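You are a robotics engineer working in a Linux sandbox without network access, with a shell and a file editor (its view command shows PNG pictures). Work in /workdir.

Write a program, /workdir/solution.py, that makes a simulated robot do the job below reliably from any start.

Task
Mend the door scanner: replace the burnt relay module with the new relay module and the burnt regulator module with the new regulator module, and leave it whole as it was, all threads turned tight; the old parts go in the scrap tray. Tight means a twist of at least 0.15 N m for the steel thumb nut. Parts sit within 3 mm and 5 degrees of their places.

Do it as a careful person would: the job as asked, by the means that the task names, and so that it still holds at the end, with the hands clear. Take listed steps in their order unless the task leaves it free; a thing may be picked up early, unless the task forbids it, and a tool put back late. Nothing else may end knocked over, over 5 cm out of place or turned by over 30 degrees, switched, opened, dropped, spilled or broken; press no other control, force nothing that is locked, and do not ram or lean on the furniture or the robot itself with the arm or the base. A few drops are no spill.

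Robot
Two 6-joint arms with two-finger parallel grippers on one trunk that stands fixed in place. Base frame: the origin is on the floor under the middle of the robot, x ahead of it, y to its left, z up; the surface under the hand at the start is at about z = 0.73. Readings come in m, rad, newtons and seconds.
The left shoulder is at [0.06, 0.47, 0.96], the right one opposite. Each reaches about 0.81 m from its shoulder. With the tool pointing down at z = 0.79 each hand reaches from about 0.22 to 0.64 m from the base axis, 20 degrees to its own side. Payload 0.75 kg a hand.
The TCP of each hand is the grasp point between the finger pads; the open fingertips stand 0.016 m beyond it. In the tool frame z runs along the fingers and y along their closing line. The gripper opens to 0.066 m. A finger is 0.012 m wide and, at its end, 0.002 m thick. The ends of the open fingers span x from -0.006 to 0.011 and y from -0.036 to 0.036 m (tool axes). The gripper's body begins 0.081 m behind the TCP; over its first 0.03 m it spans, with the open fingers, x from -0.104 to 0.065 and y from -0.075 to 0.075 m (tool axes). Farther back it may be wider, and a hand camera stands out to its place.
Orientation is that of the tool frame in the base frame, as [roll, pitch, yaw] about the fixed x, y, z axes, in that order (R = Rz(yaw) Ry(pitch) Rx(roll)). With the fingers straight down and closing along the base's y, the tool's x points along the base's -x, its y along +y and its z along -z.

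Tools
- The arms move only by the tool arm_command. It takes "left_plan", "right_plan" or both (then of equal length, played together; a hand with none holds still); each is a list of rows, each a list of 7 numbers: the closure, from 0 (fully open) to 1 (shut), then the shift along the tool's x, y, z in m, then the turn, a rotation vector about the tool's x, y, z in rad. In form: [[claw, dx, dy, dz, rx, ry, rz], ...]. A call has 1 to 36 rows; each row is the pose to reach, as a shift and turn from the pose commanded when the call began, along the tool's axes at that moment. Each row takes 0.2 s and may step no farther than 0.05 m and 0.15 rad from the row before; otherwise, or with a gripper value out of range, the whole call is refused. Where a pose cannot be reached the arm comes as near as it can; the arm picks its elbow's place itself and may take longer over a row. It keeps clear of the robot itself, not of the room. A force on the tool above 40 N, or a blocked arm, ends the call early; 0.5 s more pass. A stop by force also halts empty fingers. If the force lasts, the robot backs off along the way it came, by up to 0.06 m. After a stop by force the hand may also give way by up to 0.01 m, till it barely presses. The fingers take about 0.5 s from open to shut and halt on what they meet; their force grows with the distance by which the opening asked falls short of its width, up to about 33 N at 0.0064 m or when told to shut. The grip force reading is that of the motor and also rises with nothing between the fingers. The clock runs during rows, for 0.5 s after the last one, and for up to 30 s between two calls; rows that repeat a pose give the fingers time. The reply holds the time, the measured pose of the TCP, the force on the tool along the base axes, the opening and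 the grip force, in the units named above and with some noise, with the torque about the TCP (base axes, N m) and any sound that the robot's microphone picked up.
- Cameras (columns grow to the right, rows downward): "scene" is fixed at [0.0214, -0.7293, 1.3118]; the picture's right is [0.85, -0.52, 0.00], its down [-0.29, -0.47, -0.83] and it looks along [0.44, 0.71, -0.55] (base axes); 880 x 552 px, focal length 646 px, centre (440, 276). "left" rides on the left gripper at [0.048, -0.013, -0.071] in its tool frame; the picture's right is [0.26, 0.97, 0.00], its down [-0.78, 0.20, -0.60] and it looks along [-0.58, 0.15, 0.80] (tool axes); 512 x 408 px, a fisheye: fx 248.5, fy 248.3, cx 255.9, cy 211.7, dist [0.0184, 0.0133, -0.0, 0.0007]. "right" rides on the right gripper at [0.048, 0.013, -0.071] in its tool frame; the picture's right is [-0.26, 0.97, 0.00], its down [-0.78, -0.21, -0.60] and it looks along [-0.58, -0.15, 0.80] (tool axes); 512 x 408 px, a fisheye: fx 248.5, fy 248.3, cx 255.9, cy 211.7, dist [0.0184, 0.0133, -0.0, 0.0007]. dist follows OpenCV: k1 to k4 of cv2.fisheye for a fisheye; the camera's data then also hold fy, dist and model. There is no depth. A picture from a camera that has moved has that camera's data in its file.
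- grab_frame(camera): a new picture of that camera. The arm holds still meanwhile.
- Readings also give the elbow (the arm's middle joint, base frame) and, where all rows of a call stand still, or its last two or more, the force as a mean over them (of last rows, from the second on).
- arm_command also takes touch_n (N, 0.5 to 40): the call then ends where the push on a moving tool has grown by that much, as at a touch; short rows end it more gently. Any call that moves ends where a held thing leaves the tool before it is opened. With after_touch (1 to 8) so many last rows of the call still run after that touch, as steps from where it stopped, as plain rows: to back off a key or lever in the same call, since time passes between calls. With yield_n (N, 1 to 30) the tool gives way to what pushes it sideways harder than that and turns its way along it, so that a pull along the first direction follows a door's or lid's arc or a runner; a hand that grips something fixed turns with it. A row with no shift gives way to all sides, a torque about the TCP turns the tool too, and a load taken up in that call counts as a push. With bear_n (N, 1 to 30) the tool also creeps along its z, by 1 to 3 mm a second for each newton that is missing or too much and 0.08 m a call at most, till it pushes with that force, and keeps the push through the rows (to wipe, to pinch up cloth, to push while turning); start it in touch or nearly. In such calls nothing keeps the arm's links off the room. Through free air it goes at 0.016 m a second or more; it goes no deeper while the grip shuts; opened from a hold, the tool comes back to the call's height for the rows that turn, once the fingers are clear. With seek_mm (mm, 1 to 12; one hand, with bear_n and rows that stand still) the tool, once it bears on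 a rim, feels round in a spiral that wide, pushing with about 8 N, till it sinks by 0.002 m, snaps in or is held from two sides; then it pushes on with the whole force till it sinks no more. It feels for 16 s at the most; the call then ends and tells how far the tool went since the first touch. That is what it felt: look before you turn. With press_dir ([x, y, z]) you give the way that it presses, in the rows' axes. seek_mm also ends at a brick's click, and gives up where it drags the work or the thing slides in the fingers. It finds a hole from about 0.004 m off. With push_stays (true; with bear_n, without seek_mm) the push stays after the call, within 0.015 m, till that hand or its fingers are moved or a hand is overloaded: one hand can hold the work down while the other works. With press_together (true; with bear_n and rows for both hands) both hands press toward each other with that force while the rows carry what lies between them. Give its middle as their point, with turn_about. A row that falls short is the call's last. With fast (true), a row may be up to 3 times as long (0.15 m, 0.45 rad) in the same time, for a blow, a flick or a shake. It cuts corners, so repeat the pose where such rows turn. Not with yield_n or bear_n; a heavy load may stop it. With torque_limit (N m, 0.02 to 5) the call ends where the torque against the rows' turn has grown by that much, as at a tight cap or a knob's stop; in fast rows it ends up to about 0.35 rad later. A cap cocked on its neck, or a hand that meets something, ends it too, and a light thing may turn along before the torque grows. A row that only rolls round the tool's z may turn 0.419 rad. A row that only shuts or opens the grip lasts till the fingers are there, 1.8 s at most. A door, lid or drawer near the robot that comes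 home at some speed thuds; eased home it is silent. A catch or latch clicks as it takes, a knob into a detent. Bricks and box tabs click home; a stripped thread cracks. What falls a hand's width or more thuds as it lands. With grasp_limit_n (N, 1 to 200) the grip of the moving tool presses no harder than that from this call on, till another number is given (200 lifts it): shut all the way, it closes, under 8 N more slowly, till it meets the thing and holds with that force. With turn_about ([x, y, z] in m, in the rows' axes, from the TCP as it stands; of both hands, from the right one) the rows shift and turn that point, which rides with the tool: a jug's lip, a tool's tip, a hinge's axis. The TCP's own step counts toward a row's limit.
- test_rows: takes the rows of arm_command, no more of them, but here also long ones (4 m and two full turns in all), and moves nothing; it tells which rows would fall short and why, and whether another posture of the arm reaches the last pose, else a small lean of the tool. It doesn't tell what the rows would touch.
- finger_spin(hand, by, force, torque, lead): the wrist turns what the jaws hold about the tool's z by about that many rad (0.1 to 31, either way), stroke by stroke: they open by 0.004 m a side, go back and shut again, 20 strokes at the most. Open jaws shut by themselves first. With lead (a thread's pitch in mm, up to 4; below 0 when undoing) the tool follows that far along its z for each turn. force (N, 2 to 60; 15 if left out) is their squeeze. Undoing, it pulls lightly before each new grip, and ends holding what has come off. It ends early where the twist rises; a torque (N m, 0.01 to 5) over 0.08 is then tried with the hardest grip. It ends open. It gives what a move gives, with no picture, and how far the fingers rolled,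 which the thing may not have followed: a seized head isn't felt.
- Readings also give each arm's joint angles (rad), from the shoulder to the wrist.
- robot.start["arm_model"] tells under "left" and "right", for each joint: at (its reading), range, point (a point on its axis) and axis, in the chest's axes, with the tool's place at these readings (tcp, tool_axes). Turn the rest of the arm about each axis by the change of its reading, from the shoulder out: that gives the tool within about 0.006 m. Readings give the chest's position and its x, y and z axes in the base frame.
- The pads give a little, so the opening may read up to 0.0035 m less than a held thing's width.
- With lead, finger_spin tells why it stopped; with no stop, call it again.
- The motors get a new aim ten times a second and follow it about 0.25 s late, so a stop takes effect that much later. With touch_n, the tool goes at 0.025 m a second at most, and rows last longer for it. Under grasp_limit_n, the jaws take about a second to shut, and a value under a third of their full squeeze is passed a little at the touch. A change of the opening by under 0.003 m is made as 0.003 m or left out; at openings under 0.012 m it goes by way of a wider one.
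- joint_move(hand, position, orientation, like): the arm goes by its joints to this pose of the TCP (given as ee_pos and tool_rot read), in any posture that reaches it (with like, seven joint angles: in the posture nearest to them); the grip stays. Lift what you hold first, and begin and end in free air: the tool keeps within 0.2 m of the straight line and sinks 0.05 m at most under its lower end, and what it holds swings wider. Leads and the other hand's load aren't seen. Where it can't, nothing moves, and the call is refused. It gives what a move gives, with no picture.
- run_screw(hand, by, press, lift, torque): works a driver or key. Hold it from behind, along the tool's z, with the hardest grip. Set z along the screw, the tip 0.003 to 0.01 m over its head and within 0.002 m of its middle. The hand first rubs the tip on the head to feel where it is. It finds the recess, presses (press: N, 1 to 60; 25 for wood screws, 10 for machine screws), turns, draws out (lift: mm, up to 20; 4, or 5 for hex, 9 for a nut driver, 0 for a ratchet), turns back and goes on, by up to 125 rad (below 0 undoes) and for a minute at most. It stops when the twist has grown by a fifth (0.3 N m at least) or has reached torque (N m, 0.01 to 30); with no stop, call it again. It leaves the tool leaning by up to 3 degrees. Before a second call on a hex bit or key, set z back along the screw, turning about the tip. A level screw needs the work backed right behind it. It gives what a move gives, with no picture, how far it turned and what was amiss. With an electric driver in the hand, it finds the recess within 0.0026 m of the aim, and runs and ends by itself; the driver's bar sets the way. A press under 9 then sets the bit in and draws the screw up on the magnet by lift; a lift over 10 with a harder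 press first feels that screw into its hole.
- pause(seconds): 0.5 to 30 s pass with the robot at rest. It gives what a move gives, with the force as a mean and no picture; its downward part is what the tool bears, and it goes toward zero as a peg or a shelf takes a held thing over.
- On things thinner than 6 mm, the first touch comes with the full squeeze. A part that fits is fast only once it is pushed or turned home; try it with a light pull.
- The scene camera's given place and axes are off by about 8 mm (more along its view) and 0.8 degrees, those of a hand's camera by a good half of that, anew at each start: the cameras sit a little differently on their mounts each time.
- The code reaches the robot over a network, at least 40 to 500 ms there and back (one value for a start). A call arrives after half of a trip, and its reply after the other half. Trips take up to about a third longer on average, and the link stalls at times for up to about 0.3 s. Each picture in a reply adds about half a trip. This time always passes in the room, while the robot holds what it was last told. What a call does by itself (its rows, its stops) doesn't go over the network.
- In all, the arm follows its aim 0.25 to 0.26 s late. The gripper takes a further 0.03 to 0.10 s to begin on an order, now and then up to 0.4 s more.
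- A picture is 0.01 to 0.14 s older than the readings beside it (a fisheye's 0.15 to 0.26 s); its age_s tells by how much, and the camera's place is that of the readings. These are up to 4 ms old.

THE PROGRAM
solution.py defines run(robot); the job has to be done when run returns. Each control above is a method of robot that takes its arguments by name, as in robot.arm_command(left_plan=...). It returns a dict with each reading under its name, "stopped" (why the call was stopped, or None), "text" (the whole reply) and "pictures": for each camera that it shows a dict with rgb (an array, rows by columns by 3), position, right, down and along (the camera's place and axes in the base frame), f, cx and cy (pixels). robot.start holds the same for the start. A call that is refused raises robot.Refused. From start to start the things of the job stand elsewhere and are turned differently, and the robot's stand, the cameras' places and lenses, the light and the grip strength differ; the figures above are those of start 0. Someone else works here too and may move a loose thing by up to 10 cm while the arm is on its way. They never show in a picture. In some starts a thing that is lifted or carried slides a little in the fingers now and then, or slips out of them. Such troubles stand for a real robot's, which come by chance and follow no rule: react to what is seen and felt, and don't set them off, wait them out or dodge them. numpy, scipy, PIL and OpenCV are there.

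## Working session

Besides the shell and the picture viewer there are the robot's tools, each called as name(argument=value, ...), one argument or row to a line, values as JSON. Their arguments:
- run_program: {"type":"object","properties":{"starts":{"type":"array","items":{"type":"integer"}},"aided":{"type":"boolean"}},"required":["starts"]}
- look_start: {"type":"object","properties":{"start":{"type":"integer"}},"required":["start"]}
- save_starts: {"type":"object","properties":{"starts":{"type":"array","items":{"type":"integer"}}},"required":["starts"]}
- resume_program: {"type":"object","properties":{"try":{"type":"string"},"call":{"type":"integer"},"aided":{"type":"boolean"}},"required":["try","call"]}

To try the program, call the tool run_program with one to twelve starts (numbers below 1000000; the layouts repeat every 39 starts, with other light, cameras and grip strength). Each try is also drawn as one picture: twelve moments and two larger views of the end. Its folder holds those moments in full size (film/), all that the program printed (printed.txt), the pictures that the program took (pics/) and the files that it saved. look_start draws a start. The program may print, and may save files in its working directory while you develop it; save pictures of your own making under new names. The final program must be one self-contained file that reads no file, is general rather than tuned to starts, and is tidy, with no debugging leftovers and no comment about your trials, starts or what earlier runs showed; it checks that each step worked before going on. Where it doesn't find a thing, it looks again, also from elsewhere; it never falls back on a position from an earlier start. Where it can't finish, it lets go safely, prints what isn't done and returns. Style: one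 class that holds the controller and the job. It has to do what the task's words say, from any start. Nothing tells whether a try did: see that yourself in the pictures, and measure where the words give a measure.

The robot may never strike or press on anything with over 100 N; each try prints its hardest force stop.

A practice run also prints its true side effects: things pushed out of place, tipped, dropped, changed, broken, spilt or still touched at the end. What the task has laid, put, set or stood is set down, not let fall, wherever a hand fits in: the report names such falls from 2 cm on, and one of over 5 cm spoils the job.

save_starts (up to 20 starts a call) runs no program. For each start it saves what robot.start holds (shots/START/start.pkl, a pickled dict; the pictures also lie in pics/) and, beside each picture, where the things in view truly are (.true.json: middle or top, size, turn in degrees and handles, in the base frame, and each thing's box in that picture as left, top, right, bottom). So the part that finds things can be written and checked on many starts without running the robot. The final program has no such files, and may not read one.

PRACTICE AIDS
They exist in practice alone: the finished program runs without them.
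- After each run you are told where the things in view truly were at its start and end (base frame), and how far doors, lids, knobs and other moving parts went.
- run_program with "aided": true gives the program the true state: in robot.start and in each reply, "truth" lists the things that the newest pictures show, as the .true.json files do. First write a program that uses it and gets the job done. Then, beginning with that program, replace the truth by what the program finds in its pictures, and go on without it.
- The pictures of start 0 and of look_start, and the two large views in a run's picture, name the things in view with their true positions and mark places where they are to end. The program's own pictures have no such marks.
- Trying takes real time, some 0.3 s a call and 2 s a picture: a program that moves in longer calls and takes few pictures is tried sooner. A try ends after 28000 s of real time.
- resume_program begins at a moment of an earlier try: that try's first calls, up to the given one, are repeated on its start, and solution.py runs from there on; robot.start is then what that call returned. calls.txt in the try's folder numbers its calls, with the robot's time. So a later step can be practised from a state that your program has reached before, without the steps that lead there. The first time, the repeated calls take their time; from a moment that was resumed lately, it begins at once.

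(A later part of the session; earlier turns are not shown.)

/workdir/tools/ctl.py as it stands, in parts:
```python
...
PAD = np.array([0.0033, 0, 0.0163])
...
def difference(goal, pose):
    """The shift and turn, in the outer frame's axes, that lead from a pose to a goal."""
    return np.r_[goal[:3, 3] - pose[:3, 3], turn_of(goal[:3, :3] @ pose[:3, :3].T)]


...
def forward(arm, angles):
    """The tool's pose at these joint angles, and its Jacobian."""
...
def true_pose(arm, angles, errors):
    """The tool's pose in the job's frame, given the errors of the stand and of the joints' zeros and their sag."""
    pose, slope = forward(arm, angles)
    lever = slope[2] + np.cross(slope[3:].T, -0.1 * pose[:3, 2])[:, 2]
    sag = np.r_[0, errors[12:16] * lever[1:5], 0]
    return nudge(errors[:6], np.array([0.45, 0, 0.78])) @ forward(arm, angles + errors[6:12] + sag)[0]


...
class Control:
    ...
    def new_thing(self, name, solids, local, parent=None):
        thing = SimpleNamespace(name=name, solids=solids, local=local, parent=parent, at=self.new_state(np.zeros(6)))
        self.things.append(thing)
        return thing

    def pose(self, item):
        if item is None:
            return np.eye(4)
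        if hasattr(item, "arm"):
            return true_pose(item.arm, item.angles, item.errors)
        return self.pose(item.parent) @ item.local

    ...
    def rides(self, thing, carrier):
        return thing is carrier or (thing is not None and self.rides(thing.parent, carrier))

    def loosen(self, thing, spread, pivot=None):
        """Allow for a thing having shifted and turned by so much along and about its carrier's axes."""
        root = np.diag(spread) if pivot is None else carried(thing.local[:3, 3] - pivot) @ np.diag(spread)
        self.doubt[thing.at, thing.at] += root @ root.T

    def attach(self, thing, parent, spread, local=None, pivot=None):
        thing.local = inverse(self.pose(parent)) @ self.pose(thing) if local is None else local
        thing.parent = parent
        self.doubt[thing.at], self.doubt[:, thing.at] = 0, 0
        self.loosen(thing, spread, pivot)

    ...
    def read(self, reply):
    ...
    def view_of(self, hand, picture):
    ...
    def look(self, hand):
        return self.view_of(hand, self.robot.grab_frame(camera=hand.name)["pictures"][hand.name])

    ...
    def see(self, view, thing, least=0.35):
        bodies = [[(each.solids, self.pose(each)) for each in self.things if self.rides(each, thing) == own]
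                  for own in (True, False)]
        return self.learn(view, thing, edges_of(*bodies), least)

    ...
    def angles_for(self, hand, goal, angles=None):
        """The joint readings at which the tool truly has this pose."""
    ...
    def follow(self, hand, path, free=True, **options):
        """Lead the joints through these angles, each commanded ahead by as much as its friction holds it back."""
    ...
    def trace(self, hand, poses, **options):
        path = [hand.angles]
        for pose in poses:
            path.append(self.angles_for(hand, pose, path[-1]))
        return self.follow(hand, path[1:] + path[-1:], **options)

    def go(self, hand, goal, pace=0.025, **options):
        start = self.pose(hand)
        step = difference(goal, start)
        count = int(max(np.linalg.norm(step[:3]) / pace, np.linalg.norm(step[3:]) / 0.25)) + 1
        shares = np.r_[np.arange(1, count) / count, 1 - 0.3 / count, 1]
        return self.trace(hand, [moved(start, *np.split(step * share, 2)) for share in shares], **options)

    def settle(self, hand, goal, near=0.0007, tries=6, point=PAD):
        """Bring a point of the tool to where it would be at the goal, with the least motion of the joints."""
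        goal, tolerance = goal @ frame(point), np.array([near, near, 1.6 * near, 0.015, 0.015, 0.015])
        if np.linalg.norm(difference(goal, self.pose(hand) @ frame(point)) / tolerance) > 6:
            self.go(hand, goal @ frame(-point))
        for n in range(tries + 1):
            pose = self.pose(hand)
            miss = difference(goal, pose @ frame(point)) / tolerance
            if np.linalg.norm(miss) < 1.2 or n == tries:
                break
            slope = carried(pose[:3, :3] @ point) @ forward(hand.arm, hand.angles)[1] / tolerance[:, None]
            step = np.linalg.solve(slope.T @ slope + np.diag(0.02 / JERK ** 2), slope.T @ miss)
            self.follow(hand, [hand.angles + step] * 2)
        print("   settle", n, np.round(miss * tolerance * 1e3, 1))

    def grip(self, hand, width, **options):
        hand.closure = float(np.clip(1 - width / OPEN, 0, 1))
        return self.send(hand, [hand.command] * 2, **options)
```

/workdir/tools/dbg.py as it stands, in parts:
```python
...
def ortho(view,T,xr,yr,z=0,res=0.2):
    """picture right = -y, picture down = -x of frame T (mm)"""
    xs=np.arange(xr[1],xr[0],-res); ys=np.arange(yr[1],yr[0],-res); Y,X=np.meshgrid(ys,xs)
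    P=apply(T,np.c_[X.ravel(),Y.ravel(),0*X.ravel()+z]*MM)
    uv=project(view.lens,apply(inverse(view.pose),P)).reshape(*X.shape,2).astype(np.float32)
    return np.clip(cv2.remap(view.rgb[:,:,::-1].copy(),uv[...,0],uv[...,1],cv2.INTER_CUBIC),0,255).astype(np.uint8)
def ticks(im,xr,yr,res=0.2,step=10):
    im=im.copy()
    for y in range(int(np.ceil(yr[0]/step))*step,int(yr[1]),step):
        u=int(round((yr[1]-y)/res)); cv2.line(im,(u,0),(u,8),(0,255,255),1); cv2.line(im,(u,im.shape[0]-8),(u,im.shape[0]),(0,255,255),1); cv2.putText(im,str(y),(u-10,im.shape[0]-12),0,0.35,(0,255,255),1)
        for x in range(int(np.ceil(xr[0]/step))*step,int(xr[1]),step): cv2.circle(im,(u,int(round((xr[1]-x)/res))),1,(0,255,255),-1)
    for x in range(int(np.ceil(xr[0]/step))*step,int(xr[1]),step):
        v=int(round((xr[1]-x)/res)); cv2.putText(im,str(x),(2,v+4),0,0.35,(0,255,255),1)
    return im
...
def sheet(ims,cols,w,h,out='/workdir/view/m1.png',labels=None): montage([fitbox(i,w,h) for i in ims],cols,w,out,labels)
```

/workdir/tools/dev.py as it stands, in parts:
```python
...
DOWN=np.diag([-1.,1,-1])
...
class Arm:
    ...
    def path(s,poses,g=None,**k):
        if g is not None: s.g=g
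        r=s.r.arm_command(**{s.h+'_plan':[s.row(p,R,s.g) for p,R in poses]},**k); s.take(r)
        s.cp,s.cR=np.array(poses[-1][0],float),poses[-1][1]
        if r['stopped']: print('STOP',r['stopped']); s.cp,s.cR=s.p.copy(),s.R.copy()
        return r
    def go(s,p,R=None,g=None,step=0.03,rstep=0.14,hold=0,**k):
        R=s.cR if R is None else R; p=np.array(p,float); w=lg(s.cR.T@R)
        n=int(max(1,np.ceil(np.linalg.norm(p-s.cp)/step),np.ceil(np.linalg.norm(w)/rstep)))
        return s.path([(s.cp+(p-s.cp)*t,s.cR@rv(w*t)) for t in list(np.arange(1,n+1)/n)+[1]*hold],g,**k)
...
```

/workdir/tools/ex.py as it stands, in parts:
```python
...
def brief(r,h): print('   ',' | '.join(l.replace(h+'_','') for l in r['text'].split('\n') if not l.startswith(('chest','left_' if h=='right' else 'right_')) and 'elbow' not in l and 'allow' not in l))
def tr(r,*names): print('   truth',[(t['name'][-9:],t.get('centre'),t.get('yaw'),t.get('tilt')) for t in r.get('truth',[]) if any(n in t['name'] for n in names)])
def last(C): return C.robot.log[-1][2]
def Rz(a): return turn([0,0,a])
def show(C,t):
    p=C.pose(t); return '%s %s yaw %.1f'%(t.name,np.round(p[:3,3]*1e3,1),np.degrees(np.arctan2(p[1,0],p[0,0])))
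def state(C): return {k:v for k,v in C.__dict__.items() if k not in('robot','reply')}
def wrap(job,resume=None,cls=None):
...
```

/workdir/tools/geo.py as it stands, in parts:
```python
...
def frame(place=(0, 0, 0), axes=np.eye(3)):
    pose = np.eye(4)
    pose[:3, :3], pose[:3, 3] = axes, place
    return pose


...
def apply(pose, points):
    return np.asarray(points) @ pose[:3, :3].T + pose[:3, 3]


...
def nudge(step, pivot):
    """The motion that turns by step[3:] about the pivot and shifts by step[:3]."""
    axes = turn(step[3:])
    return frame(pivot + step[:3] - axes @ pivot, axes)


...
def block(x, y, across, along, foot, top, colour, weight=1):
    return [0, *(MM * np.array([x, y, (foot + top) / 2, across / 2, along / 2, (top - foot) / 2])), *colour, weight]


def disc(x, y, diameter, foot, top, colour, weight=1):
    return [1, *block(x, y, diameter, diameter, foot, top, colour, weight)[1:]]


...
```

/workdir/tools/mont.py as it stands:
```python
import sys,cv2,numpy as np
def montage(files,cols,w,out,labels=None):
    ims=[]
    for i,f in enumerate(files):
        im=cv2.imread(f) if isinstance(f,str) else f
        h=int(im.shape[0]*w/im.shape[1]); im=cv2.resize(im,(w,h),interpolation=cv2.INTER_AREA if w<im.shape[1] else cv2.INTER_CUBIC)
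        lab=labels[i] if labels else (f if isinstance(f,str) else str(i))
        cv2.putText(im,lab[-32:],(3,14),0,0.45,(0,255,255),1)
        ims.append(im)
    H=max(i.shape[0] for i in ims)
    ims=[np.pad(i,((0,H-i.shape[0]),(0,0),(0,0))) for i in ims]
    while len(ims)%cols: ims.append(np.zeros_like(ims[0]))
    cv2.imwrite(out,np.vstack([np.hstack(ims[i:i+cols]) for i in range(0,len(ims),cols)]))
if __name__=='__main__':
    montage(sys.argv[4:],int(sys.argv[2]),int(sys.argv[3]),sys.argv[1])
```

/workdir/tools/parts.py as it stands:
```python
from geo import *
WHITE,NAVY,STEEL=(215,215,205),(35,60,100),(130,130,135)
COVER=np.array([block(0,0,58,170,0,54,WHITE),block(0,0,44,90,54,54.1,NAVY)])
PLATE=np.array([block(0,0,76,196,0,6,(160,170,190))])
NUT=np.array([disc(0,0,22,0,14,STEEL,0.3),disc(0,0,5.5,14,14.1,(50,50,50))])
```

```bash
cd /workdir && cut -c1-260 runs/011_start2/printed.txt | head -60;  python3 tools/mont.py view/m1.png 3 620 $(ls runs/011_start2/pics/*right.png | tail -6)
```

```text
   settle 2 [-0.8 -0.6  0.2  0.6  2.6 -4.6]
0.6527339874645843 nut [ 500.  -269.9  741. ] yaw -0.0
   truth [('thumb nut', [0.418, -0.051, 0.808], -91.0, 0), ('thumb nut', [0.497, -0.268, 0.748], 168.0, 0)]
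place 0.8024230073286313 plate [ 417.2 -118.4  741. ] yaw -1.2
   settle 0 [-0.1 -0.2 -0.7  5.7 -3.3 -0.2]
   settle 0 [ 0.3  0.1 -0.7  0.4  1.  -1.2]
    time_s: 143.4 | ee_pos: [0.4132, -0.0506, 0.8216] | tool_rot: [3.121, -0.007, 0.538] | wrist_force: [1.0, 2.3, -1.3] | wrist_torque: [0.13, 0.0, -0.04] | width: 0.0216 | grip_force: 32.9 | joint angles: [0.88, 0.841, 0.0, 1.049, -0.024, 1.25, -2.793]
place 0.7868058920922838 plate [ 416.3 -118.3  741. ] yaw -0.3 [ 5.8 -2.3 19.3]
   truth [('thumb nut', [0.416, -0.051, 0.809], -129.0, 0), ('thumb nut', [0.497, -0.268, 0.748], 168.0, 0), ('ack plate', [0.416, -0.117, 0.776], -90.0, 0)]
   settle 3 [-0.   0.1  0.1  3.   2.1 -1.4]
    time_s: 157.6 | ee_pos: [0.4119, -0.0507, 0.8214] | tool_rot: [3.128, -0.012, 0.541] | wrist_force: [4.2, 5.8, -3.4] | wrist_torque: [0.05, -0.15, 0.02] | width: 0.0223 | grip_force: 12.9 | joint angles: [0.88, 0.833, 0.0, 1.066, -0.019, 1.236, -2.798]
place 0.7938914083685737 plate [ 415.8 -118.4  741. ] yaw 0.1 [ 5.1 -1.1 17.4]
   truth [('thumb nut', [0.415, -0.051, 0.81], -169.0, 0), ('thumb nut', [0.497, -0.268, 0.748], 168.0, 0), ('ack plate', [0.416, -0.117, 0.776], -90.0, 0)]
   settle 5 [-0.3  0.2  0.9 -5.7  3.1 -1.6]
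    time_s: 173.7 | ee_pos: [0.4089, -0.0502, 0.8229] | tool_rot: [3.126, -0.016, 0.533] | wrist_force: [2.9, 4.8, -0.9] | wrist_torque: [-0.08, 0.16, -0.04] | width: 0.0223 | grip_force: 11.5 | joint angles: [0.885, 0.822, 0.0, 1.082, -0.023, 1.227, -2.782]
place 0.7819242961435219 plate [ 414.1 -117.5  741. ] yaw 0.9 [ 4.7 -2.6 19.5]
   truth [('thumb nut', [0.413, -0.05, 0.811], 148.0, 0), ('thumb nut', [0.497, -0.268, 0.748], 168.0, 0), ('ack plate', [0.414, -0.116, 0.776], -89.0, 0)]
   settle 6 [ 0.5  1.1  1.1  1.7 -2.8  2.3]
    time_s: 190.7 | ee_pos: [0.4097, -0.0502, 0.8231] | tool_rot: [3.128, -0.014, 0.543] | wrist_force: [3.6, 5.5, -4.2] | wrist_torque: [-0.02, -0.18, -0.01] | width: 0.0216 | grip_force: 12.1 | joint angles: [0.883, 0.824, 0.0, 1.077, -0.019, 1.23, -2.796]
place 0.7872577825491883 plate [ 414.3 -117.8  741. ] yaw 1.2 [ 3.  -2.1 18.5]
   truth [('thumb nut', [0.413, -0.05, 0.811], 100.0, 0), ('thumb nut', [0.497, -0.268, 0.748], 168.0, 0), ('ack plate', [0.414, -0.116, 0.776], -89.0, 0)]
   settle 1 [-0.5  0.2  0.3  1.3 -2.4 -4.8]
    time_s: 202.9 | ee_pos: [0.4072, -0.0508, 0.8254] | tool_rot: [3.135, -0.002, 0.534] | wrist_force: [8.3, 10.7, -5.0] | wrist_torque: [-0.03, 0.11, -0.06] | width: 0.0216 | grip_force: 12.3 | joint angles: [0.881, 0.82, 0.0, 1.077, -0.009, 1.244, -2.793]
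place 0.8076862761942223 plate [ 412.8 -118.1  741. ] yaw 2.0 [ 7.1 -1.5 20.7]
   truth [('thumb nut', [0.411, -0.051, 0.812], 63.0, 0), ('thumb nut', [0.497, -0.268, 0.748], 168.0, 0), ('ack plate', [0.413, -0.116, 0.776], -88.0, 0)]
   settle 0 [-0.5 -0.2 -0.9 -1.   3.6  0.4]
    time_s: 216.4 | ee_pos: [0.4065, -0.0502, 0.8264] | tool_rot: [3.126, -0.016, 0.539] | wrist_force: [6.7, 8.8, -0.8] | wrist_torque: [-0.23, 0.08, -0.02] | width: 0.0216 | grip_force: 13.3 | joint angles: [0.888, 0.81, 0.0, 1.091, -0.023, 1.229, -2.786]
place 0.7924471270406699 plate [ 411.9 -118.1  741. ] yaw 1.9 [ 2.4 -1.6 19.8]
   truth [('thumb nut', [0.41, -0.05, 0.813], 25.0, 0), ('thumb nut', [0.497, -0.268, 0.748], 168.0, 0), ('ack plate', [0.412, -0.116, 0.776], -88.0, 0)]
   settle 1 [ 0.5  0.2  0.2  0.6 -4.2 -6.8]
    time_s: 228.4 | ee_pos: [0.404, -0.0511, 0.8274] | tool_rot: [3.133, -0.014, 0.542] | wrist_force: [6.0, 8.0, -1.1] | wrist_torque: [-0.17, 0.03, 0.01] | width: 0.0216 | grip_force: 12.9 | joint angles: [0.888, 0.801, 0.0, 1.105, -0.014, 1.225, -2.793]
   settle 0 [ 0.1 -0.4 -0.2  6.7 -1.9 -8.3]
0.7556324982018569 nut [ 499.8 -329.8  741. ] yaw 0.0
   truth [('thumb nut', [0.496, -0.328, 0.748], 161.0, 0), ('thumb nut', [0.497, -0.268, 0.748], 168.0, 0)]
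place 0.9160517435070248 plate [ 412.7 -117.5  741. ] yaw 2.8
   truth [('ner cover', [0.411, -0.116, 0.774], -87.0, 0)]
   settle 6 [-0.4 -0.1 -0.4 -5.1  4.2 -1.4]
place 0.8999923699775377 plate [ 412.6 -117.6  741. ] yaw 2.9
   settle 2 [-0.4  0.   0.8 -1.3  1.8 -1.1]
    time_s: 257.8 | ee_pos: [0.4112, -0.1111, 0.8012] | tool_rot: [-3.122, -0.005, -1.466] | wrist_force: [5.2, 4.5, -1.2] | mean force: [5.03, 5.09, -0.76] | wrist_torque: [0.07, -0.01, -0.01] | width: 0.0572 | grip_force: 19.5 | joint angles: [0.803, 0.705, 
    time_s: 259.2 | ee_pos: [0.4115, -0.1115, 0.8163] | tool_rot: [-3.124, -0.007, -1.464] | wrist_force: [1.4, 2.1, -4.6] | wrist_torque: [0.12, -0.1, 0.03] | width: 0.0572 | grip_force: 19.5 | joint angles: [0.801, 0.679, 0.0, 1.377, -0.019, 1.075, -0.867]
   truth [('oil board', [0.411, -0.116, 0.787], -87.0, 0), ('ner cover', [0.412, -0.117, 0.789], -87.0, 0), ('thumb nut', [0.496, -0.328, 0.748], 161.0, 0), ('thumb nut', [0.497, -0.268, 0.748], 168.0, 0), ('ack plate', [0.412, -0.116, 0.776], -87.0, 0), ('ect
    time_s: 260.9 | ee_pos: [0.4115, -0.1124, 0.8366] | tool_rot: [-3.124, -0.007, -1.464] | wrist_force: [1.0, 1.5, -4.7] | wrist_torque: [0.12, -0.08, 0.04] | width: 0.0572 | grip_force: 19.6 | joint angles: [0.801, 0.646, 0.0, 1.363, -0.019, 1.124, -0.869]
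   truth [('oil board', [0.411, -0.116, 0.787], -87.0, 0), ('ner cover', [0.412, -0.118, 0.81], -87.0, 0), ('thumb nut', [0.496, -0.328, 0.748], 161.0, 0), ('thumb nut', [0.497, -0.268, 0.748], 168.0, 0), ('ack plate', [0.412, -0.116, 0.776], -87.0, 0), ('ect 
    time_s: 263.5 | ee_pos: [0.4115, -0.1115, 0.8862] | tool_rot: [-3.122, -0.007, -1.473] | wrist_force: [0.3, 0.7, -5.3] | wrist_torque: [0.14, -0.16, -0.02] | width: 0.0572 | grip_force: 20.1 | joint angles: [0.803, 0.581, 0.0, 1.3, -0.019, 1.25, -0.86]
   truth [('ner cover', [0.411, -0.117, 0.859], -88.0, 0), ('thumb nut', [0.496, -0.328, 0.748], 161.0, 0), ('thumb nut', [0.497, -0.268, 0.748], 168.0, 0), ('ack plate', [0.412, -0.116, 0.776], -87.0, 0), ('ect board', [0.406, -0.115, 0.735], -90.0, 0)]
   settle 2 [-1.  -1.1 -1.1 -7.1  5.2 -1.9]
   truth [('ule clamp', [0.411, -0.116, 0.766], -87.0, 0), ('oil board', [0.411, -0.116, 0.787], -87.0, 0), ('ner cover', [0.314, -0.148, 0.768], -90.0, 0), ('ay module', [0.392, 0.037, 0.753], 49.0, 0), ('or module', [0.341, 0.181, 0.753], 126.0, 0), ('thumb 
   truth [('oil board', [0.411, -0.116, 0.787], -87.0, 0), ('ner cover', [0.314, -0.148, 0.768], -90.0, 0), ('ay module', [0.392, 0.037, 0.753], 49.0, 0), ('or module', [0.341, 0.181, 0.753], 126.0, 0), ('thumb nut', [0.496, -0.328, 0.748], 161.0, 0), ('thumb 
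[{'name': 'coil board', 'centre': [0.411, -0.116, 0.787], 'size': [0.152, 0.044, 0.015], 'yaw': -87.0, 'tilt': 0, 'foot_top_z': [0.78, 0.795]}, {'name': 'scanner cover', 'centre': [0.314, -0.148, 0.768], 'size': [0.17, 0.058, 0.054], 'yaw': -90.0, 'tilt': 0, '
calls 112
```

View /workdir/view/m1.png

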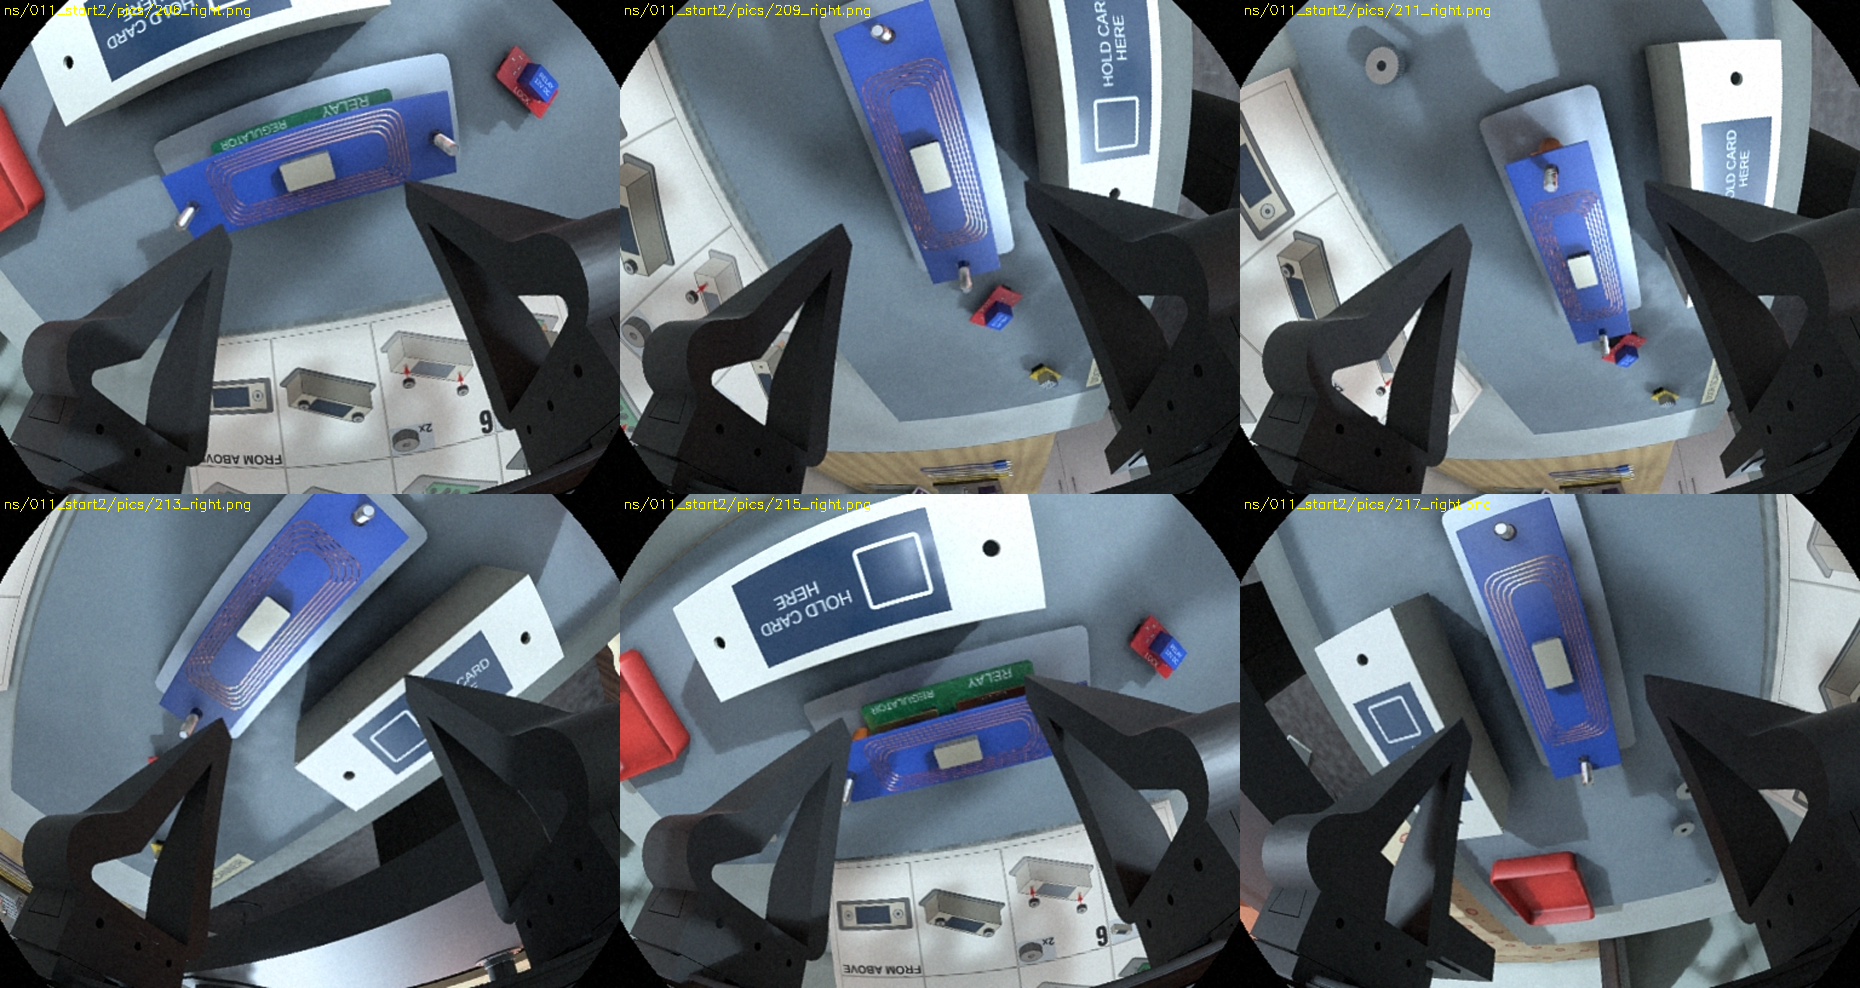

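```bash
cd /workdir && cat > tools/rep.py <<'E'
import sys; sys.path.insert(0,'/workdir/tools')
from ex import *
from dbg import draw,ortho,ticks,sheet
def load(run,cls=Control):
    d='/workdir/runs/'+run; log=pickle.load(open(d+'/log.pkl','rb')); snaps=pickle.load(open(d+'/snaps.pkl','rb'))
    class Get:
        ids=sorted(snaps); 
        def __call__(s,i,keep=None):
            C=object.__new__(cls); C.__dict__.update(pickle.loads(snaps[i]))
            cam=log[i][1]['camera']; H=[h for h in C.hands if h.name==cam][0]
            if keep:
                for h,k in zip(keep.hands,C.hands): h.angles,h.width=k.angles,k.width
                C=keep; H=[h for h in C.hands if h.name==cam][0]
            return C,C.view_of(H,log[i][2]['pictures'][cam])
    g=Get(); g.log=log
    return g
def bodies(C,t=None): return [(e.solids,C.pose(e)) for e in C.things if t is None or C.rides(e,t)]
E
python3 - <<'E'
import sys; sys.path.insert(0,'/workdir/tools')
from rep import *
g=load('011_start2'); print(g.ids)
ims=[]
for i in (g.ids[-6],g.ids[-5],g.ids[-1]):
    C,v=g(i); P=C.things[0]; T=C.pose(P)
    for z in (41,54):
        ims.append(ticks(ortho(v,T,(-42,42),(-102,102),z,0.22),(-42,42),(-102,102),0.22))
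sheet(ims,2,928,382)
E
```

```text
[10, 13, 20, 28, 38, 49, 55, 61, 72, 74, 82, 88, 90, 92, 100, 102, 104, 106, 108, 110, 112]
```

View /workdir/view/m1.png

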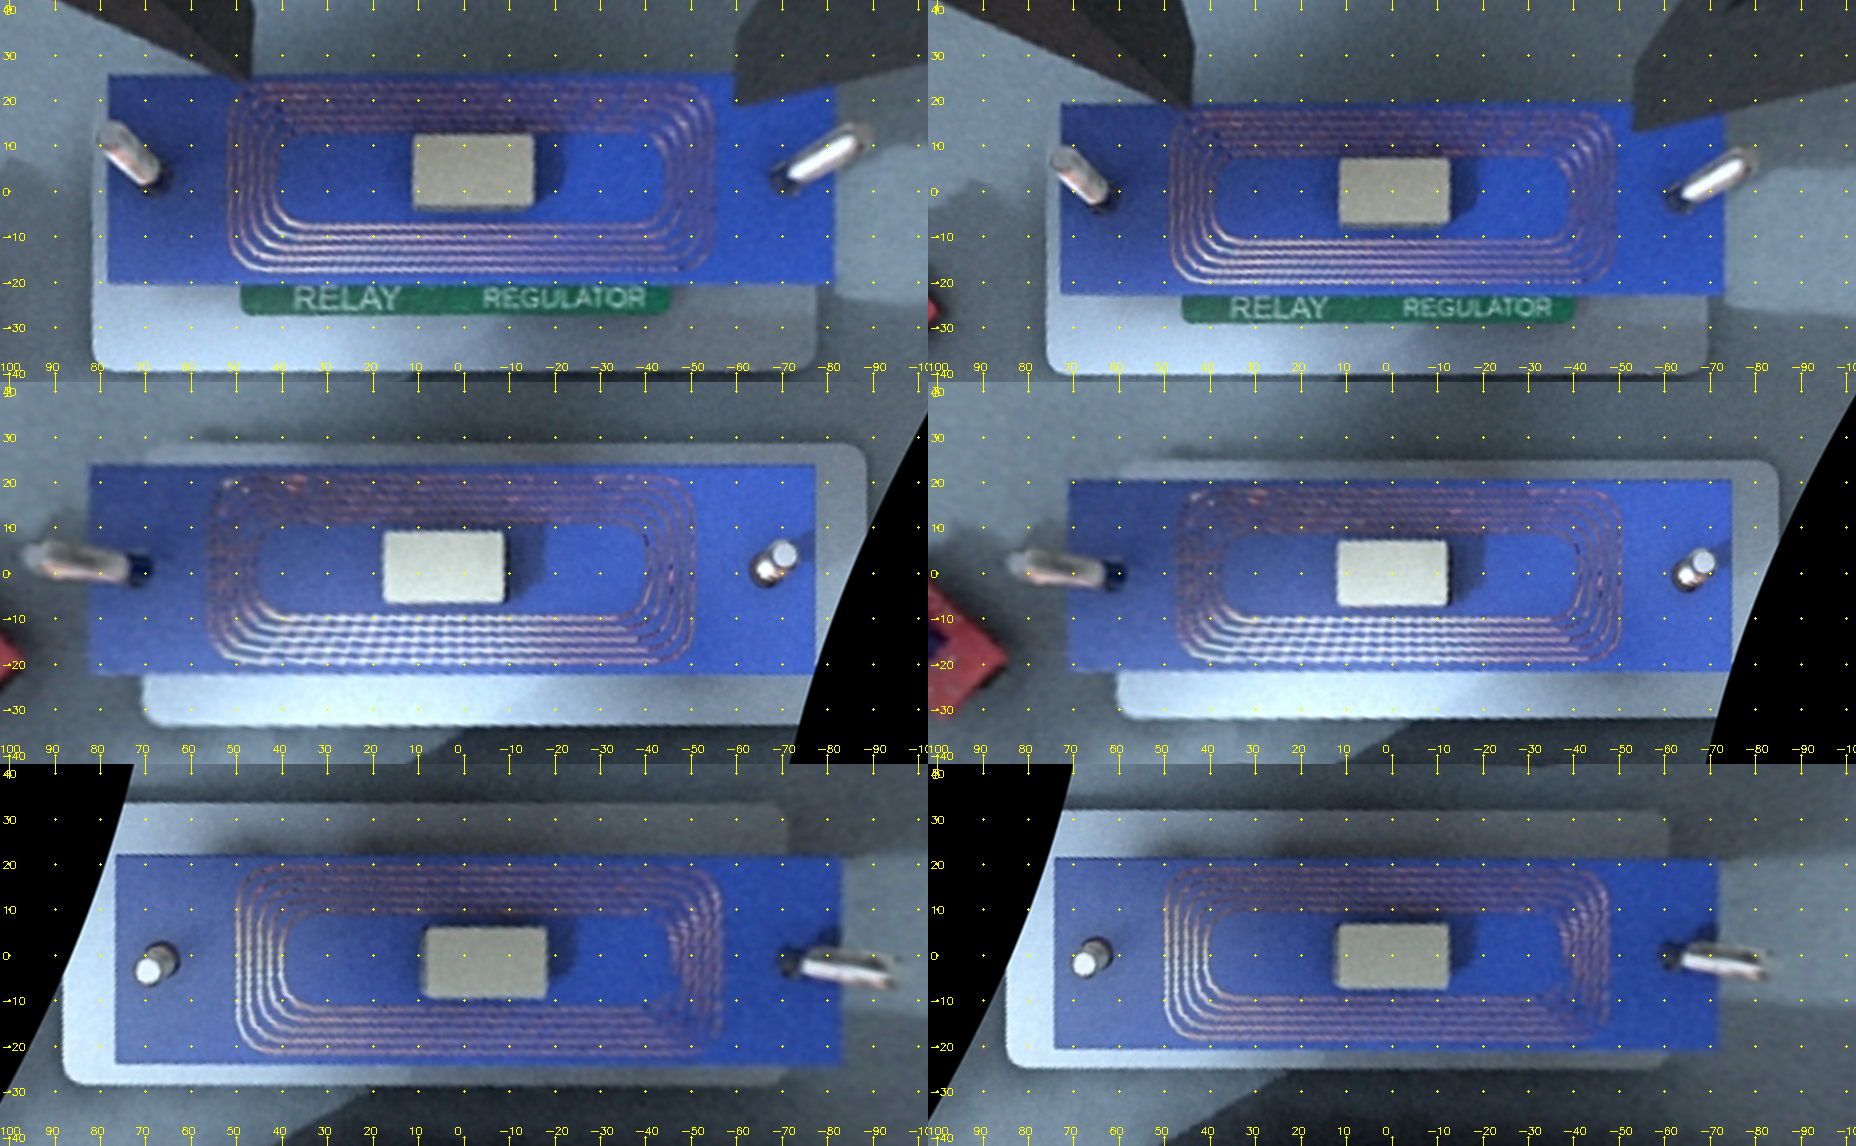

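```bash
cd /workdir && cat >> tools/parts.py <<'E'
BLUE,GREY,ORANGE,GREEN,BLACK=(35,60,160),(175,175,160),(220,110,30),(20,100,60),(25,25,25)
PLATE=np.array([block(0,0,76,196,0,6,(160,170,190))]+[disc(0,y,5.5,6,71,(170,170,170),0.3) for y in (-66,66)])
COIL=np.array([block(0,0,44,152,7,9,BLUE),block(0,0,14,24,9,15,GREY)])
E
cat >> tools/ex.py <<'E'
FLAT=np.array([1,1,0,0,0,12.])
def tips(place,axes): return frame(place,axes)@frame(-PAD)
def spin(C,H,centre,to,rise=0,**k):
    start=C.pose(H); by=H.angles[5]-to; n=int(abs(by)/0.36)+1
    return C.trace(H,[nudge(np.r_[0,0,rise*s,0,0,by*s],centre)@start for s in np.arange(1,n+1)/n],**k)
def upright(C,H):
    R=C.pose(H)[:3,:3]; return Rz(np.arctan2(-R[1,0],-R[0,0]))@DOWN
E
cat > solution.py <<'E'
import sys; sys.path.insert(0,'/workdir/tools')
from ex import *
def job(C,robot):
    L,H=C.hands; P,K,*N=C.things
    P.solids=PLATE
    C.attach(K,None,0.002*FLAT,frame([0.315,-0.15,0.741]))
    B=C.new_thing('coil',COIL,frame([0,0,.039]),P); C.loosen(B,0.0005*FLAT)
    H.closure=0.5
    G=lambda z: C.pose(P)@tips([0,0,z],Rz(np.pi/2)@DOWN)
    C.go(H,G(.10)); v=C.look(H); print('place',C.see(v,P),C.see(v,B),show(C,P),show(C,B))
    C.settle(H,G(.062)); print('place',C.see(C.look(H),P),show(C,P))
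    C.settle(H,G(.0495)); brief(C.grip(H,0,grasp_limit_n=20),'right')
    for z in (.06,.08,.11):
        brief(C.go(H,G(z),pace=0.008),'right'); C.look(H); tr(last(C),'coil','plate','clamp')
    D=lambda z: frame([0.515,-0.14,0.741-.039])@tips([0,0,z],Rz(np.pi/2)@DOWN)
    C.go(H,D(.15)); C.go(H,D(.06)); C.settle(H,D(.0495),tries=2); C.grip(H,0.04); C.go(H,D(.15)); C.look(H); tr(last(C),'coil')
    C.attach(B,None,0.002*FLAT,frame([0.515,-0.14,0.741])); H.closure=0
    for yaw,d in ((0,[0,0,.085]),(np.pi/2,[0,0,.08]),(2.6,[-.03,0,.085]),(0,[-.05,0,.08]),(0,[.06,0,.08]),(-np.pi/2,[0,0,.08])):
        C.go(H,tips(apply(C.pose(P),d),Rz(yaw)@DOWN)); C.look(H)
        print([t for t in last(C)['truth'] if 'burnt' in t['name'] or 'clamp' in t['name']])
run=wrap(job,'/workdir/runs/011_start2/state.pkl')
E
tail -3 runs/011_start2/calls.txt
```

```text
180 286.1 s grab_frame
181 288.5 s arm_command
182 288.6 s grab_frame
```

resume_program(
  try="011_start2",
  call=181,
  aided=true,
)

```text
start 2: the program crashed; ended at 290 s after 3 calls; force stops 0; side effects: none; picture: runs/012_start2/film.png
truly, at the start (base frame, m): scanner cover middle [0.418, -0.115, 0.774], turned -90.0 degrees; new relay module middle [0.392, 0.037, 0.753], turned 49.0 degrees; new regulator module middle [0.341, 0.181, 0.753], turned 126.0 degrees; steel thumb nut middle [0.418, -0.049, 0.808], turned -90.0 degrees; steel thumb nut middle [0.418, -0.181, 0.808], turned -90.0 degrees; door scrap top [0.329, -0.415, 0.745], turned -90.0 degrees; scanner back plate middle [0.418, -0.115, 0.776], turned -90.0 degrees; scrap tray middle [0.329, -0.415, 0.755], turned -90.0 degrees; grey project board middle [0.406, -0.115, 0.735], turned -90.0 degrees; leaflet middle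 [0.682, -0.102, 0.863], turned -91.0 degrees
truly, at the end (base frame, m): coil board middle [0.411, -0.115, 0.787], turned -87.0 degrees; scanner cover middle [0.314, -0.145, 0.768], turned -90.0 degrees; new relay module middle [0.392, 0.037, 0.753], turned 49.0 degrees; new regulator module middle [0.341, 0.181, 0.753], turned 126.0 degrees; steel thumb nut middle [0.495, -0.328, 0.748], turned 161.0 degrees; steel thumb nut middle [0.497, -0.269, 0.748], turned 161.0 degrees; scanner back plate middle [0.411, -0.115, 0.776], turned -87.0 degrees; grey project board middle [0.406, -0.115, 0.735], turned -90.0 degrees; leaflet middle [0.682, -0.102, 0.863], turned -91.0 degrees; scrap tray middle [0.329, -0.415, 0.755], turned -90.0 degrees
place 0.6587308281799287 0.6113009237514873 plate [ 412.4 -117.2  741. ] yaw 2.9 coil [ 412.1 -116.9  780. ] yaw 3.1
calls 2
Traceback (most recent call last):
  File "/workdir/tools/ex.py", line 19, in run
    try: job(C,robot)
         ~~~^^^^^^^^^
  File "solution.py", line 11, in job
    C.settle(H,G(.062)); print('place',C.see(C.look(H),P),show(C,P))
    ~~~~~~~~^^^^^^^^^^^
  File "/workdir/tools/ctl.py", line 290, in settle
    self.go(hand, goal @ frame(-point))
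    ~~~~~~~^^^^^^^^^^^^^^^^^^^^^^^^^^^^
  File "/workdir/tools/ctl.py", line 284, in go
    return self.trace(hand, [moved(start, *np.split(step * share, 2)) for share in shares], **options)
           ~~~~~~~~~~^^^^^^^^^^^^^^^^^^^^^^^^^^^^^^^^^^^^^^^^^^^^^^^^^^^^^^^^^^^^^^^^^^^^^^^^^^^^^^^^^
  File "/workdir/tools/ctl.py", line 277, in trace
    return self.follow(hand, path[1:] + path[-1:], **options)
           ~~~~~~~~~~~^^^^^^^^^^^^^^^^^^^^^^^^^^^^^^^^^^^^^^^
  File "/workdir/tools/ctl.py", line 262, in follow
    reply = self.send(hand, commands[first:first + 36], fast=True, **options)
  File "/workdir/tools/ctl.py", line 249, in send
    reply = self.read(self.robot.arm_command(**{f"{hand.name}_plan": rows}, **options))
                      ~~~~~~~~~~~~~~~~~~~~~~^^^^^^^^^^^^^^^^^^^^^^^^^^^^^^^^^^^^^^^^^^
  File "/workdir/tools/dev.py", line 19, in g
    r=f(**k); s.n+=1; s.log.append((name,k,s._strip(r))); return r
Refused: row 1 steps farther than a row can; nothing moved
```

```bash
cd /workdir && d=$(ls -d runs/* | tail -1); cut -c1-420 $d/printed.txt | head -60;  python3 tools/mont.py view/m1.png 3 620 $(ls $d/pics/*right.png | tail -6)
```

```text
place 0.6587308281799287 0.6113009237514873 plate [ 412.4 -117.2  741. ] yaw 2.9 coil [ 412.1 -116.9  780. ] yaw 3.1
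calls 2
Traceback (most recent call last):
  File "/workdir/tools/ex.py", line 19, in run
    try: job(C,robot)
         ~~~^^^^^^^^^
  File "solution.py", line 11, in job
    C.settle(H,G(.062)); print('place',C.see(C.look(H),P),show(C,P))
    ~~~~~~~~^^^^^^^^^^^
  File "/workdir/tools/ctl.py", line 290, in settle
    self.go(hand, goal @ frame(-point))
    ~~~~~~~^^^^^^^^^^^^^^^^^^^^^^^^^^^^
  File "/workdir/tools/ctl.py", line 284, in go
    return self.trace(hand, [moved(start, *np.split(step * share, 2)) for share in shares], **options)
           ~~~~~~~~~~^^^^^^^^^^^^^^^^^^^^^^^^^^^^^^^^^^^^^^^^^^^^^^^^^^^^^^^^^^^^^^^^^^^^^^^^^^^^^^^^^
  File "/workdir/tools/ctl.py", line 277, in trace
    return self.follow(hand, path[1:] + path[-1:], **options)
           ~~~~~~~~~~~^^^^^^^^^^^^^^^^^^^^^^^^^^^^^^^^^^^^^^^
  File "/workdir/tools/ctl.py", line 262, in follow
    reply = self.send(hand, commands[first:first + 36], fast=True, **options)
  File "/workdir/tools/ctl.py", line 249, in send
    reply = self.read(self.robot.arm_command(**{f"{hand.name}_plan": rows}, **options))
                      ~~~~~~~~~~~~~~~~~~~~~~^^^^^^^^^^^^^^^^^^^^^^^^^^^^^^^^^^^^^^^^^^
  File "/workdir/tools/dev.py", line 19, in g
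    r=f(**k); s.n+=1; s.log.append((name,k,s._strip(r))); return r
Refused: row 1 steps farther than a row can; nothing moved
```

View /workdir/view/m1.png

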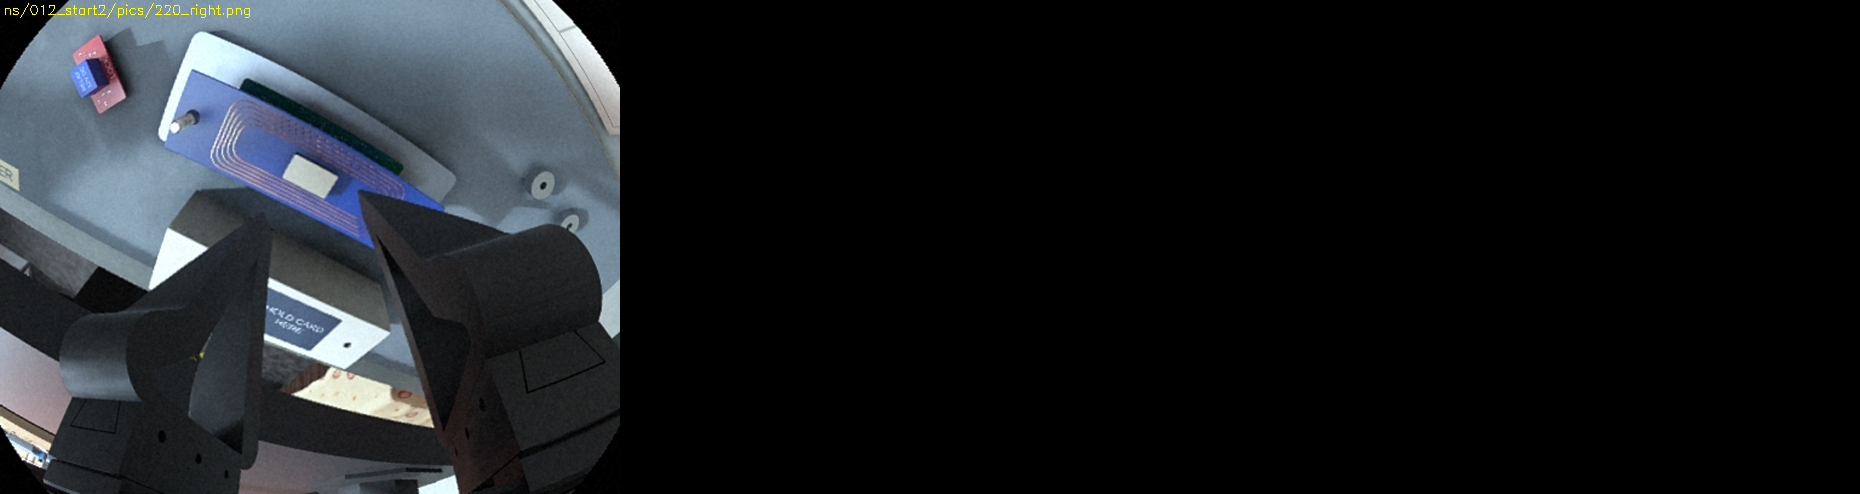

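```bash
cd /workdir && python3 - <<'E'
s=open('tools/ctl.py').read()
a=s.index("    def go(self"); b=s.index("    def settle(self")
s=s[:a]+'''    def posture(self, hand, goal):
        """The joint readings for a goal anywhere in reach, with the elbow up and the wrist's roll in its range."""
        wrist = apply(goal, [0, 0, -0.2]) - hand.arm.points[0]
        angles = np.array([np.arctan2(wrist[1], wrist[0]), 0.5, 1.3, 0, 1.3, 0])
        twist = forward(hand.arm, angles)[0][:3, :3].T @ goal[:3, :3]
        angles[5] = np.arctan2(twist[1, 0] - twist[0, 1], twist[0, 0] + twist[1, 1])
        angles = self.angles_for(hand, goal, angles)
        angles[5] = (angles[5] + np.pi) % (2 * np.pi) - np.pi
        return angles

    def go(self, hand, goal, pace=0.025, **options):
        """Move along a straight line, turning as the joints would by themselves."""
        first, last, start = hand.angles, self.posture(hand, goal), self.pose(hand)[:3, 3]
        count = int(max(np.linalg.norm(goal[:3, 3] - start) / pace, np.linalg.norm(last - first) / 0.25)) + 1
        path = []
        for share in np.r_[np.arange(1, count) / count, 1 - 0.3 / count, 1, 1]:
            angles = first + share * (last - first)
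            axes = true_pose(hand.arm, angles, hand.errors)[:3, :3]
            path.append(self.angles_for(hand, frame(start + share * (goal[:3, 3] - start), axes), angles))
        return self.follow(hand, path, **options)

'''+s[b:]
open('tools/ctl.py','w').write(s)
E
python3 - <<'E'
import sys; sys.path.insert(0,'/workdir/tools')
from rep import *
g=load('011_start2'); C,v=g(g.ids[-1])
for H in C.hands:
  print(H.arm.limits, H.arm.points[0])
  for yaw in (-3,-1.57,0,1.57,3):
    G=frame([.4,0,.8],Rz(yaw)@DOWN); a=C.posture(H,G); print(a,np.abs(difference(G,true_pose(H.arm,a,H.errors))).max())
E
```

```text
[[-3.0543  3.0543]
 [-1.8151  1.2217]
 [ 0.0349  3.1067]
 [-3.0543  3.0543]
 [-1.8326  2.1991]
 [-3.0543  3.0543]] [0.06   0.47   0.9119]
[ 0.9446  1.0251  0.7641 -0.0006  1.3518 -2.056 ] 9.950836349576819e-11
[ 0.9444  1.0253  0.7637 -0.0004  1.3531 -0.6262] 5.114144260128419e-11
[0.9443 1.0246 0.7651 0.0007 1.3522 0.9434] 7.923155429027525e-11
[0.9446 1.0243 0.7657 0.0006 1.3508 2.5137] 5.058583145341234e-11
[ 0.9447  1.025   0.7644 -0.0005  1.3515 -2.3392] 5.428570191134484e-11
[[-3.0543  3.0543]
 [-1.8151  1.2217]
 [ 0.0349  3.1067]
 [-3.0543  3.0543]
 [-1.8326  2.1991]
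 [-3.0543  3.0543]] [ 0.06  -0.47   0.912]
[ 0.9548  1.0362  0.7437 -0.0188  1.3523 -2.3745] 0.00024011670970073166
[ 0.9546  1.0364  0.7432 -0.0177  1.3524  2.4783] 0.000240224953091741
[ 0.9547  1.037   0.742  -0.0175  1.3541  0.9083] 0.00024105771424891
[ 0.9548  1.0368  0.7424 -0.0186  1.3542 -0.6613] 0.00024099863585793117
[ 0.9548  1.0362  0.7435 -0.0189  1.3526 -2.0913] 0.00024022550595096398
```

resume_program(
  try="011_start2",
  call=181,
  aided=true,
)

```text
start 2: the program ran to its end; ended at 332 s after 36 calls; force stops 0; side effects: none; picture: runs/013_start2/film.png
truly, at the start (base frame, m): scanner cover middle [0.418, -0.115, 0.774], turned -90.0 degrees; new relay module middle [0.392, 0.037, 0.753], turned 49.0 degrees; new regulator module middle [0.341, 0.181, 0.753], turned 126.0 degrees; steel thumb nut middle [0.418, -0.049, 0.808], turned -90.0 degrees; steel thumb nut middle [0.418, -0.181, 0.808], turned -90.0 degrees; door scrap top [0.329, -0.415, 0.745], turned -90.0 degrees; scanner back plate middle [0.418, -0.115, 0.776], turned -90.0 degrees; scrap tray middle [0.329, -0.415, 0.755], turned -90.0 degrees; grey project board middle [0.406, -0.115, 0.735], turned -90.0 degrees; leaflet middle [0.682, -0.102, 0.863], turned -91.0 degrees
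truly, at the end (base frame, m): module clamp middle [0.411, -0.115, 0.766], turned -87.0 degrees; coil board middle [0.514, -0.138, 0.748], turned -90.0 degrees; scanner cover middle [0.314, -0.145, 0.768], turned -90.0 degrees; new relay module middle [0.392, 0.037, 0.753], turned 49.0 degrees; new regulator module middle [0.341, 0.181, 0.753], turned 126.0 degrees; steel thumb nut middle [0.495, -0.328, 0.748], turned 161.0 degrees; steel thumb nut middle [0.497, -0.269, 0.748], turned 161.0 degrees; burnt relay module middle [0.409, -0.087, 0.763], turned -87.0 degrees; burnt regulator module middle [0.412, -0.144, 0.763], turned -87.0 degrees; door scrap top [0.329, -0.415, 0.745], turned -90.0 degrees; scanner back plate middle [0.411, -0.115, 0.776], turned -87.0 degrees; grey project board middle [0.406, -0.115, 0.735], turned -90.0 degrees; leaflet middle [0.682, -0.102, 0.863], turned -91.0 degrees; scrap tray middle [0.329, -0.415, 0.755], turned -90.0 degrees
4], 'yaw': -87.0, 'tilt': 0, 'foot_top_z': [0.751, 0.775]}, {'name': 'burnt regulator module', 'centre': [0.412, -0.144, 0.763], 'size': [0.042, 0.024, 0.024], 'yaw': -87.0, 'tilt': 0, 'foot_top_z': [0.751, 0.775]}]
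[{'name': 'module clamp', 'centre': [0.411, -0.115, 0.766], 'size': [0.148, 0.018, 0.039], 'yaw': -87.0, 'tilt': 0, 'foot_top_z': [0.747, 0.786]}, {'name': 'burnt relay module', 'centre': [0.409, -0.087, 0.763], 'size': [0.048, 0.026, 0.024], 'yaw': -87.0, 'tilt': 0, 'foot_top_z': [0.751, 0.775]}, {'name': 'burnt regulator module', 'centre': [0.412, -0.144, 0.763], 'size': [0.042, 0.024, 0.024], 'yaw': -87.0, 'tilt': 0, 'foot_top_z': [0.751, 0.775]}]
[{'name': 'module clamp', 'centre': [0.411, -0.115, 0.766], 'size': [0.148, 0.018, 0.039], 'yaw': -87.0, 'tilt': 0, 'foot_top_z': [0.747, 0.786]}, {'name': 'burnt relay module', 'centre': [0.409, -0.087, 0.763], 'size': [0.048, 0.026, 0.024], 'yaw': -87.0, 'tilt': 0, 'foot_top_z': [0.751, 0.775]}, {'name': 'burnt regulator module', 'centre': [0.412, -0.144, 0.763], 'size': [0.042, 0.024, 0.024], 'yaw': -87.0, 'tilt': 0, 'foot_top_z': [0.751, 0.775]}]
[{'name': 'module clamp', 'centre': [0.411, -0.115, 0.766], 'size': [0.148, 0.018, 0.039], 'yaw': -87.0, 'tilt': 0, 'foot_top_z': [0.747, 0.786]}, {'name': 'burnt relay module', 'centre': [0.409, -0.087, 0.763], 'size': [0.048, 0.026, 0.024], 'yaw': -87.0, 'tilt': 0, 'foot_top_z': [0.751, 0.775]}, {'name': 'burnt regulator module', 'centre': [0.412, -0.144, 0.763], 'size': [0.042, 0.024, 0.024], 'yaw': -87.0, 'tilt': 0, 'foot_top_z': [0.751, 0.775]}]
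[{'name': 'module clamp', 'centre': [0.411, -0.115, 0.766], 'size': [0.148, 0.018, 0.039], 'yaw': -87.0, 'tilt': 0, 'foot_top_z': [0.747, 0.786]}, {'name': 'burnt relay module', 'centre': [0.409, -0.087, 0.763], 'size': [0.048, 0.026, 0.024], 'yaw': -87.0, 'tilt': 0, 'foot_top_z': [0.751, 0.775]}, {'name': 'burnt regulator module', 'centre': [0.412, -0.144, 0.763], 'size': [0.042, 0.024, 0.024], 'yaw': -87.0, 'tilt': 0, 'foot_top_z': [0.751, 0.775]}]
[{'name': 'module clamp', 'centre': [0.411, -0.115, 0.766], 'size': [0.148, 0.018, 0.039], 'yaw': -87.0, 'tilt': 0, 'foot_top_z': [0.747, 0.786]}, {'name': 'burnt relay module', 'centre': [0.409, -0.087, 0.763], 'size': [0.048, 0.026, 0.024], 'yaw': -87.0, 'tilt': 0, 'foot_top_z': [0.751, 0.775]}, {'name': 'burnt regulator module', 'centre': [0.412, -0.144, 0.763], 'size': [0.042, 0.024, 0.024], 'yaw': -87.0, 'tilt': 0, 'foot_top_z': [0.751, 0.775]}]
calls 36
```

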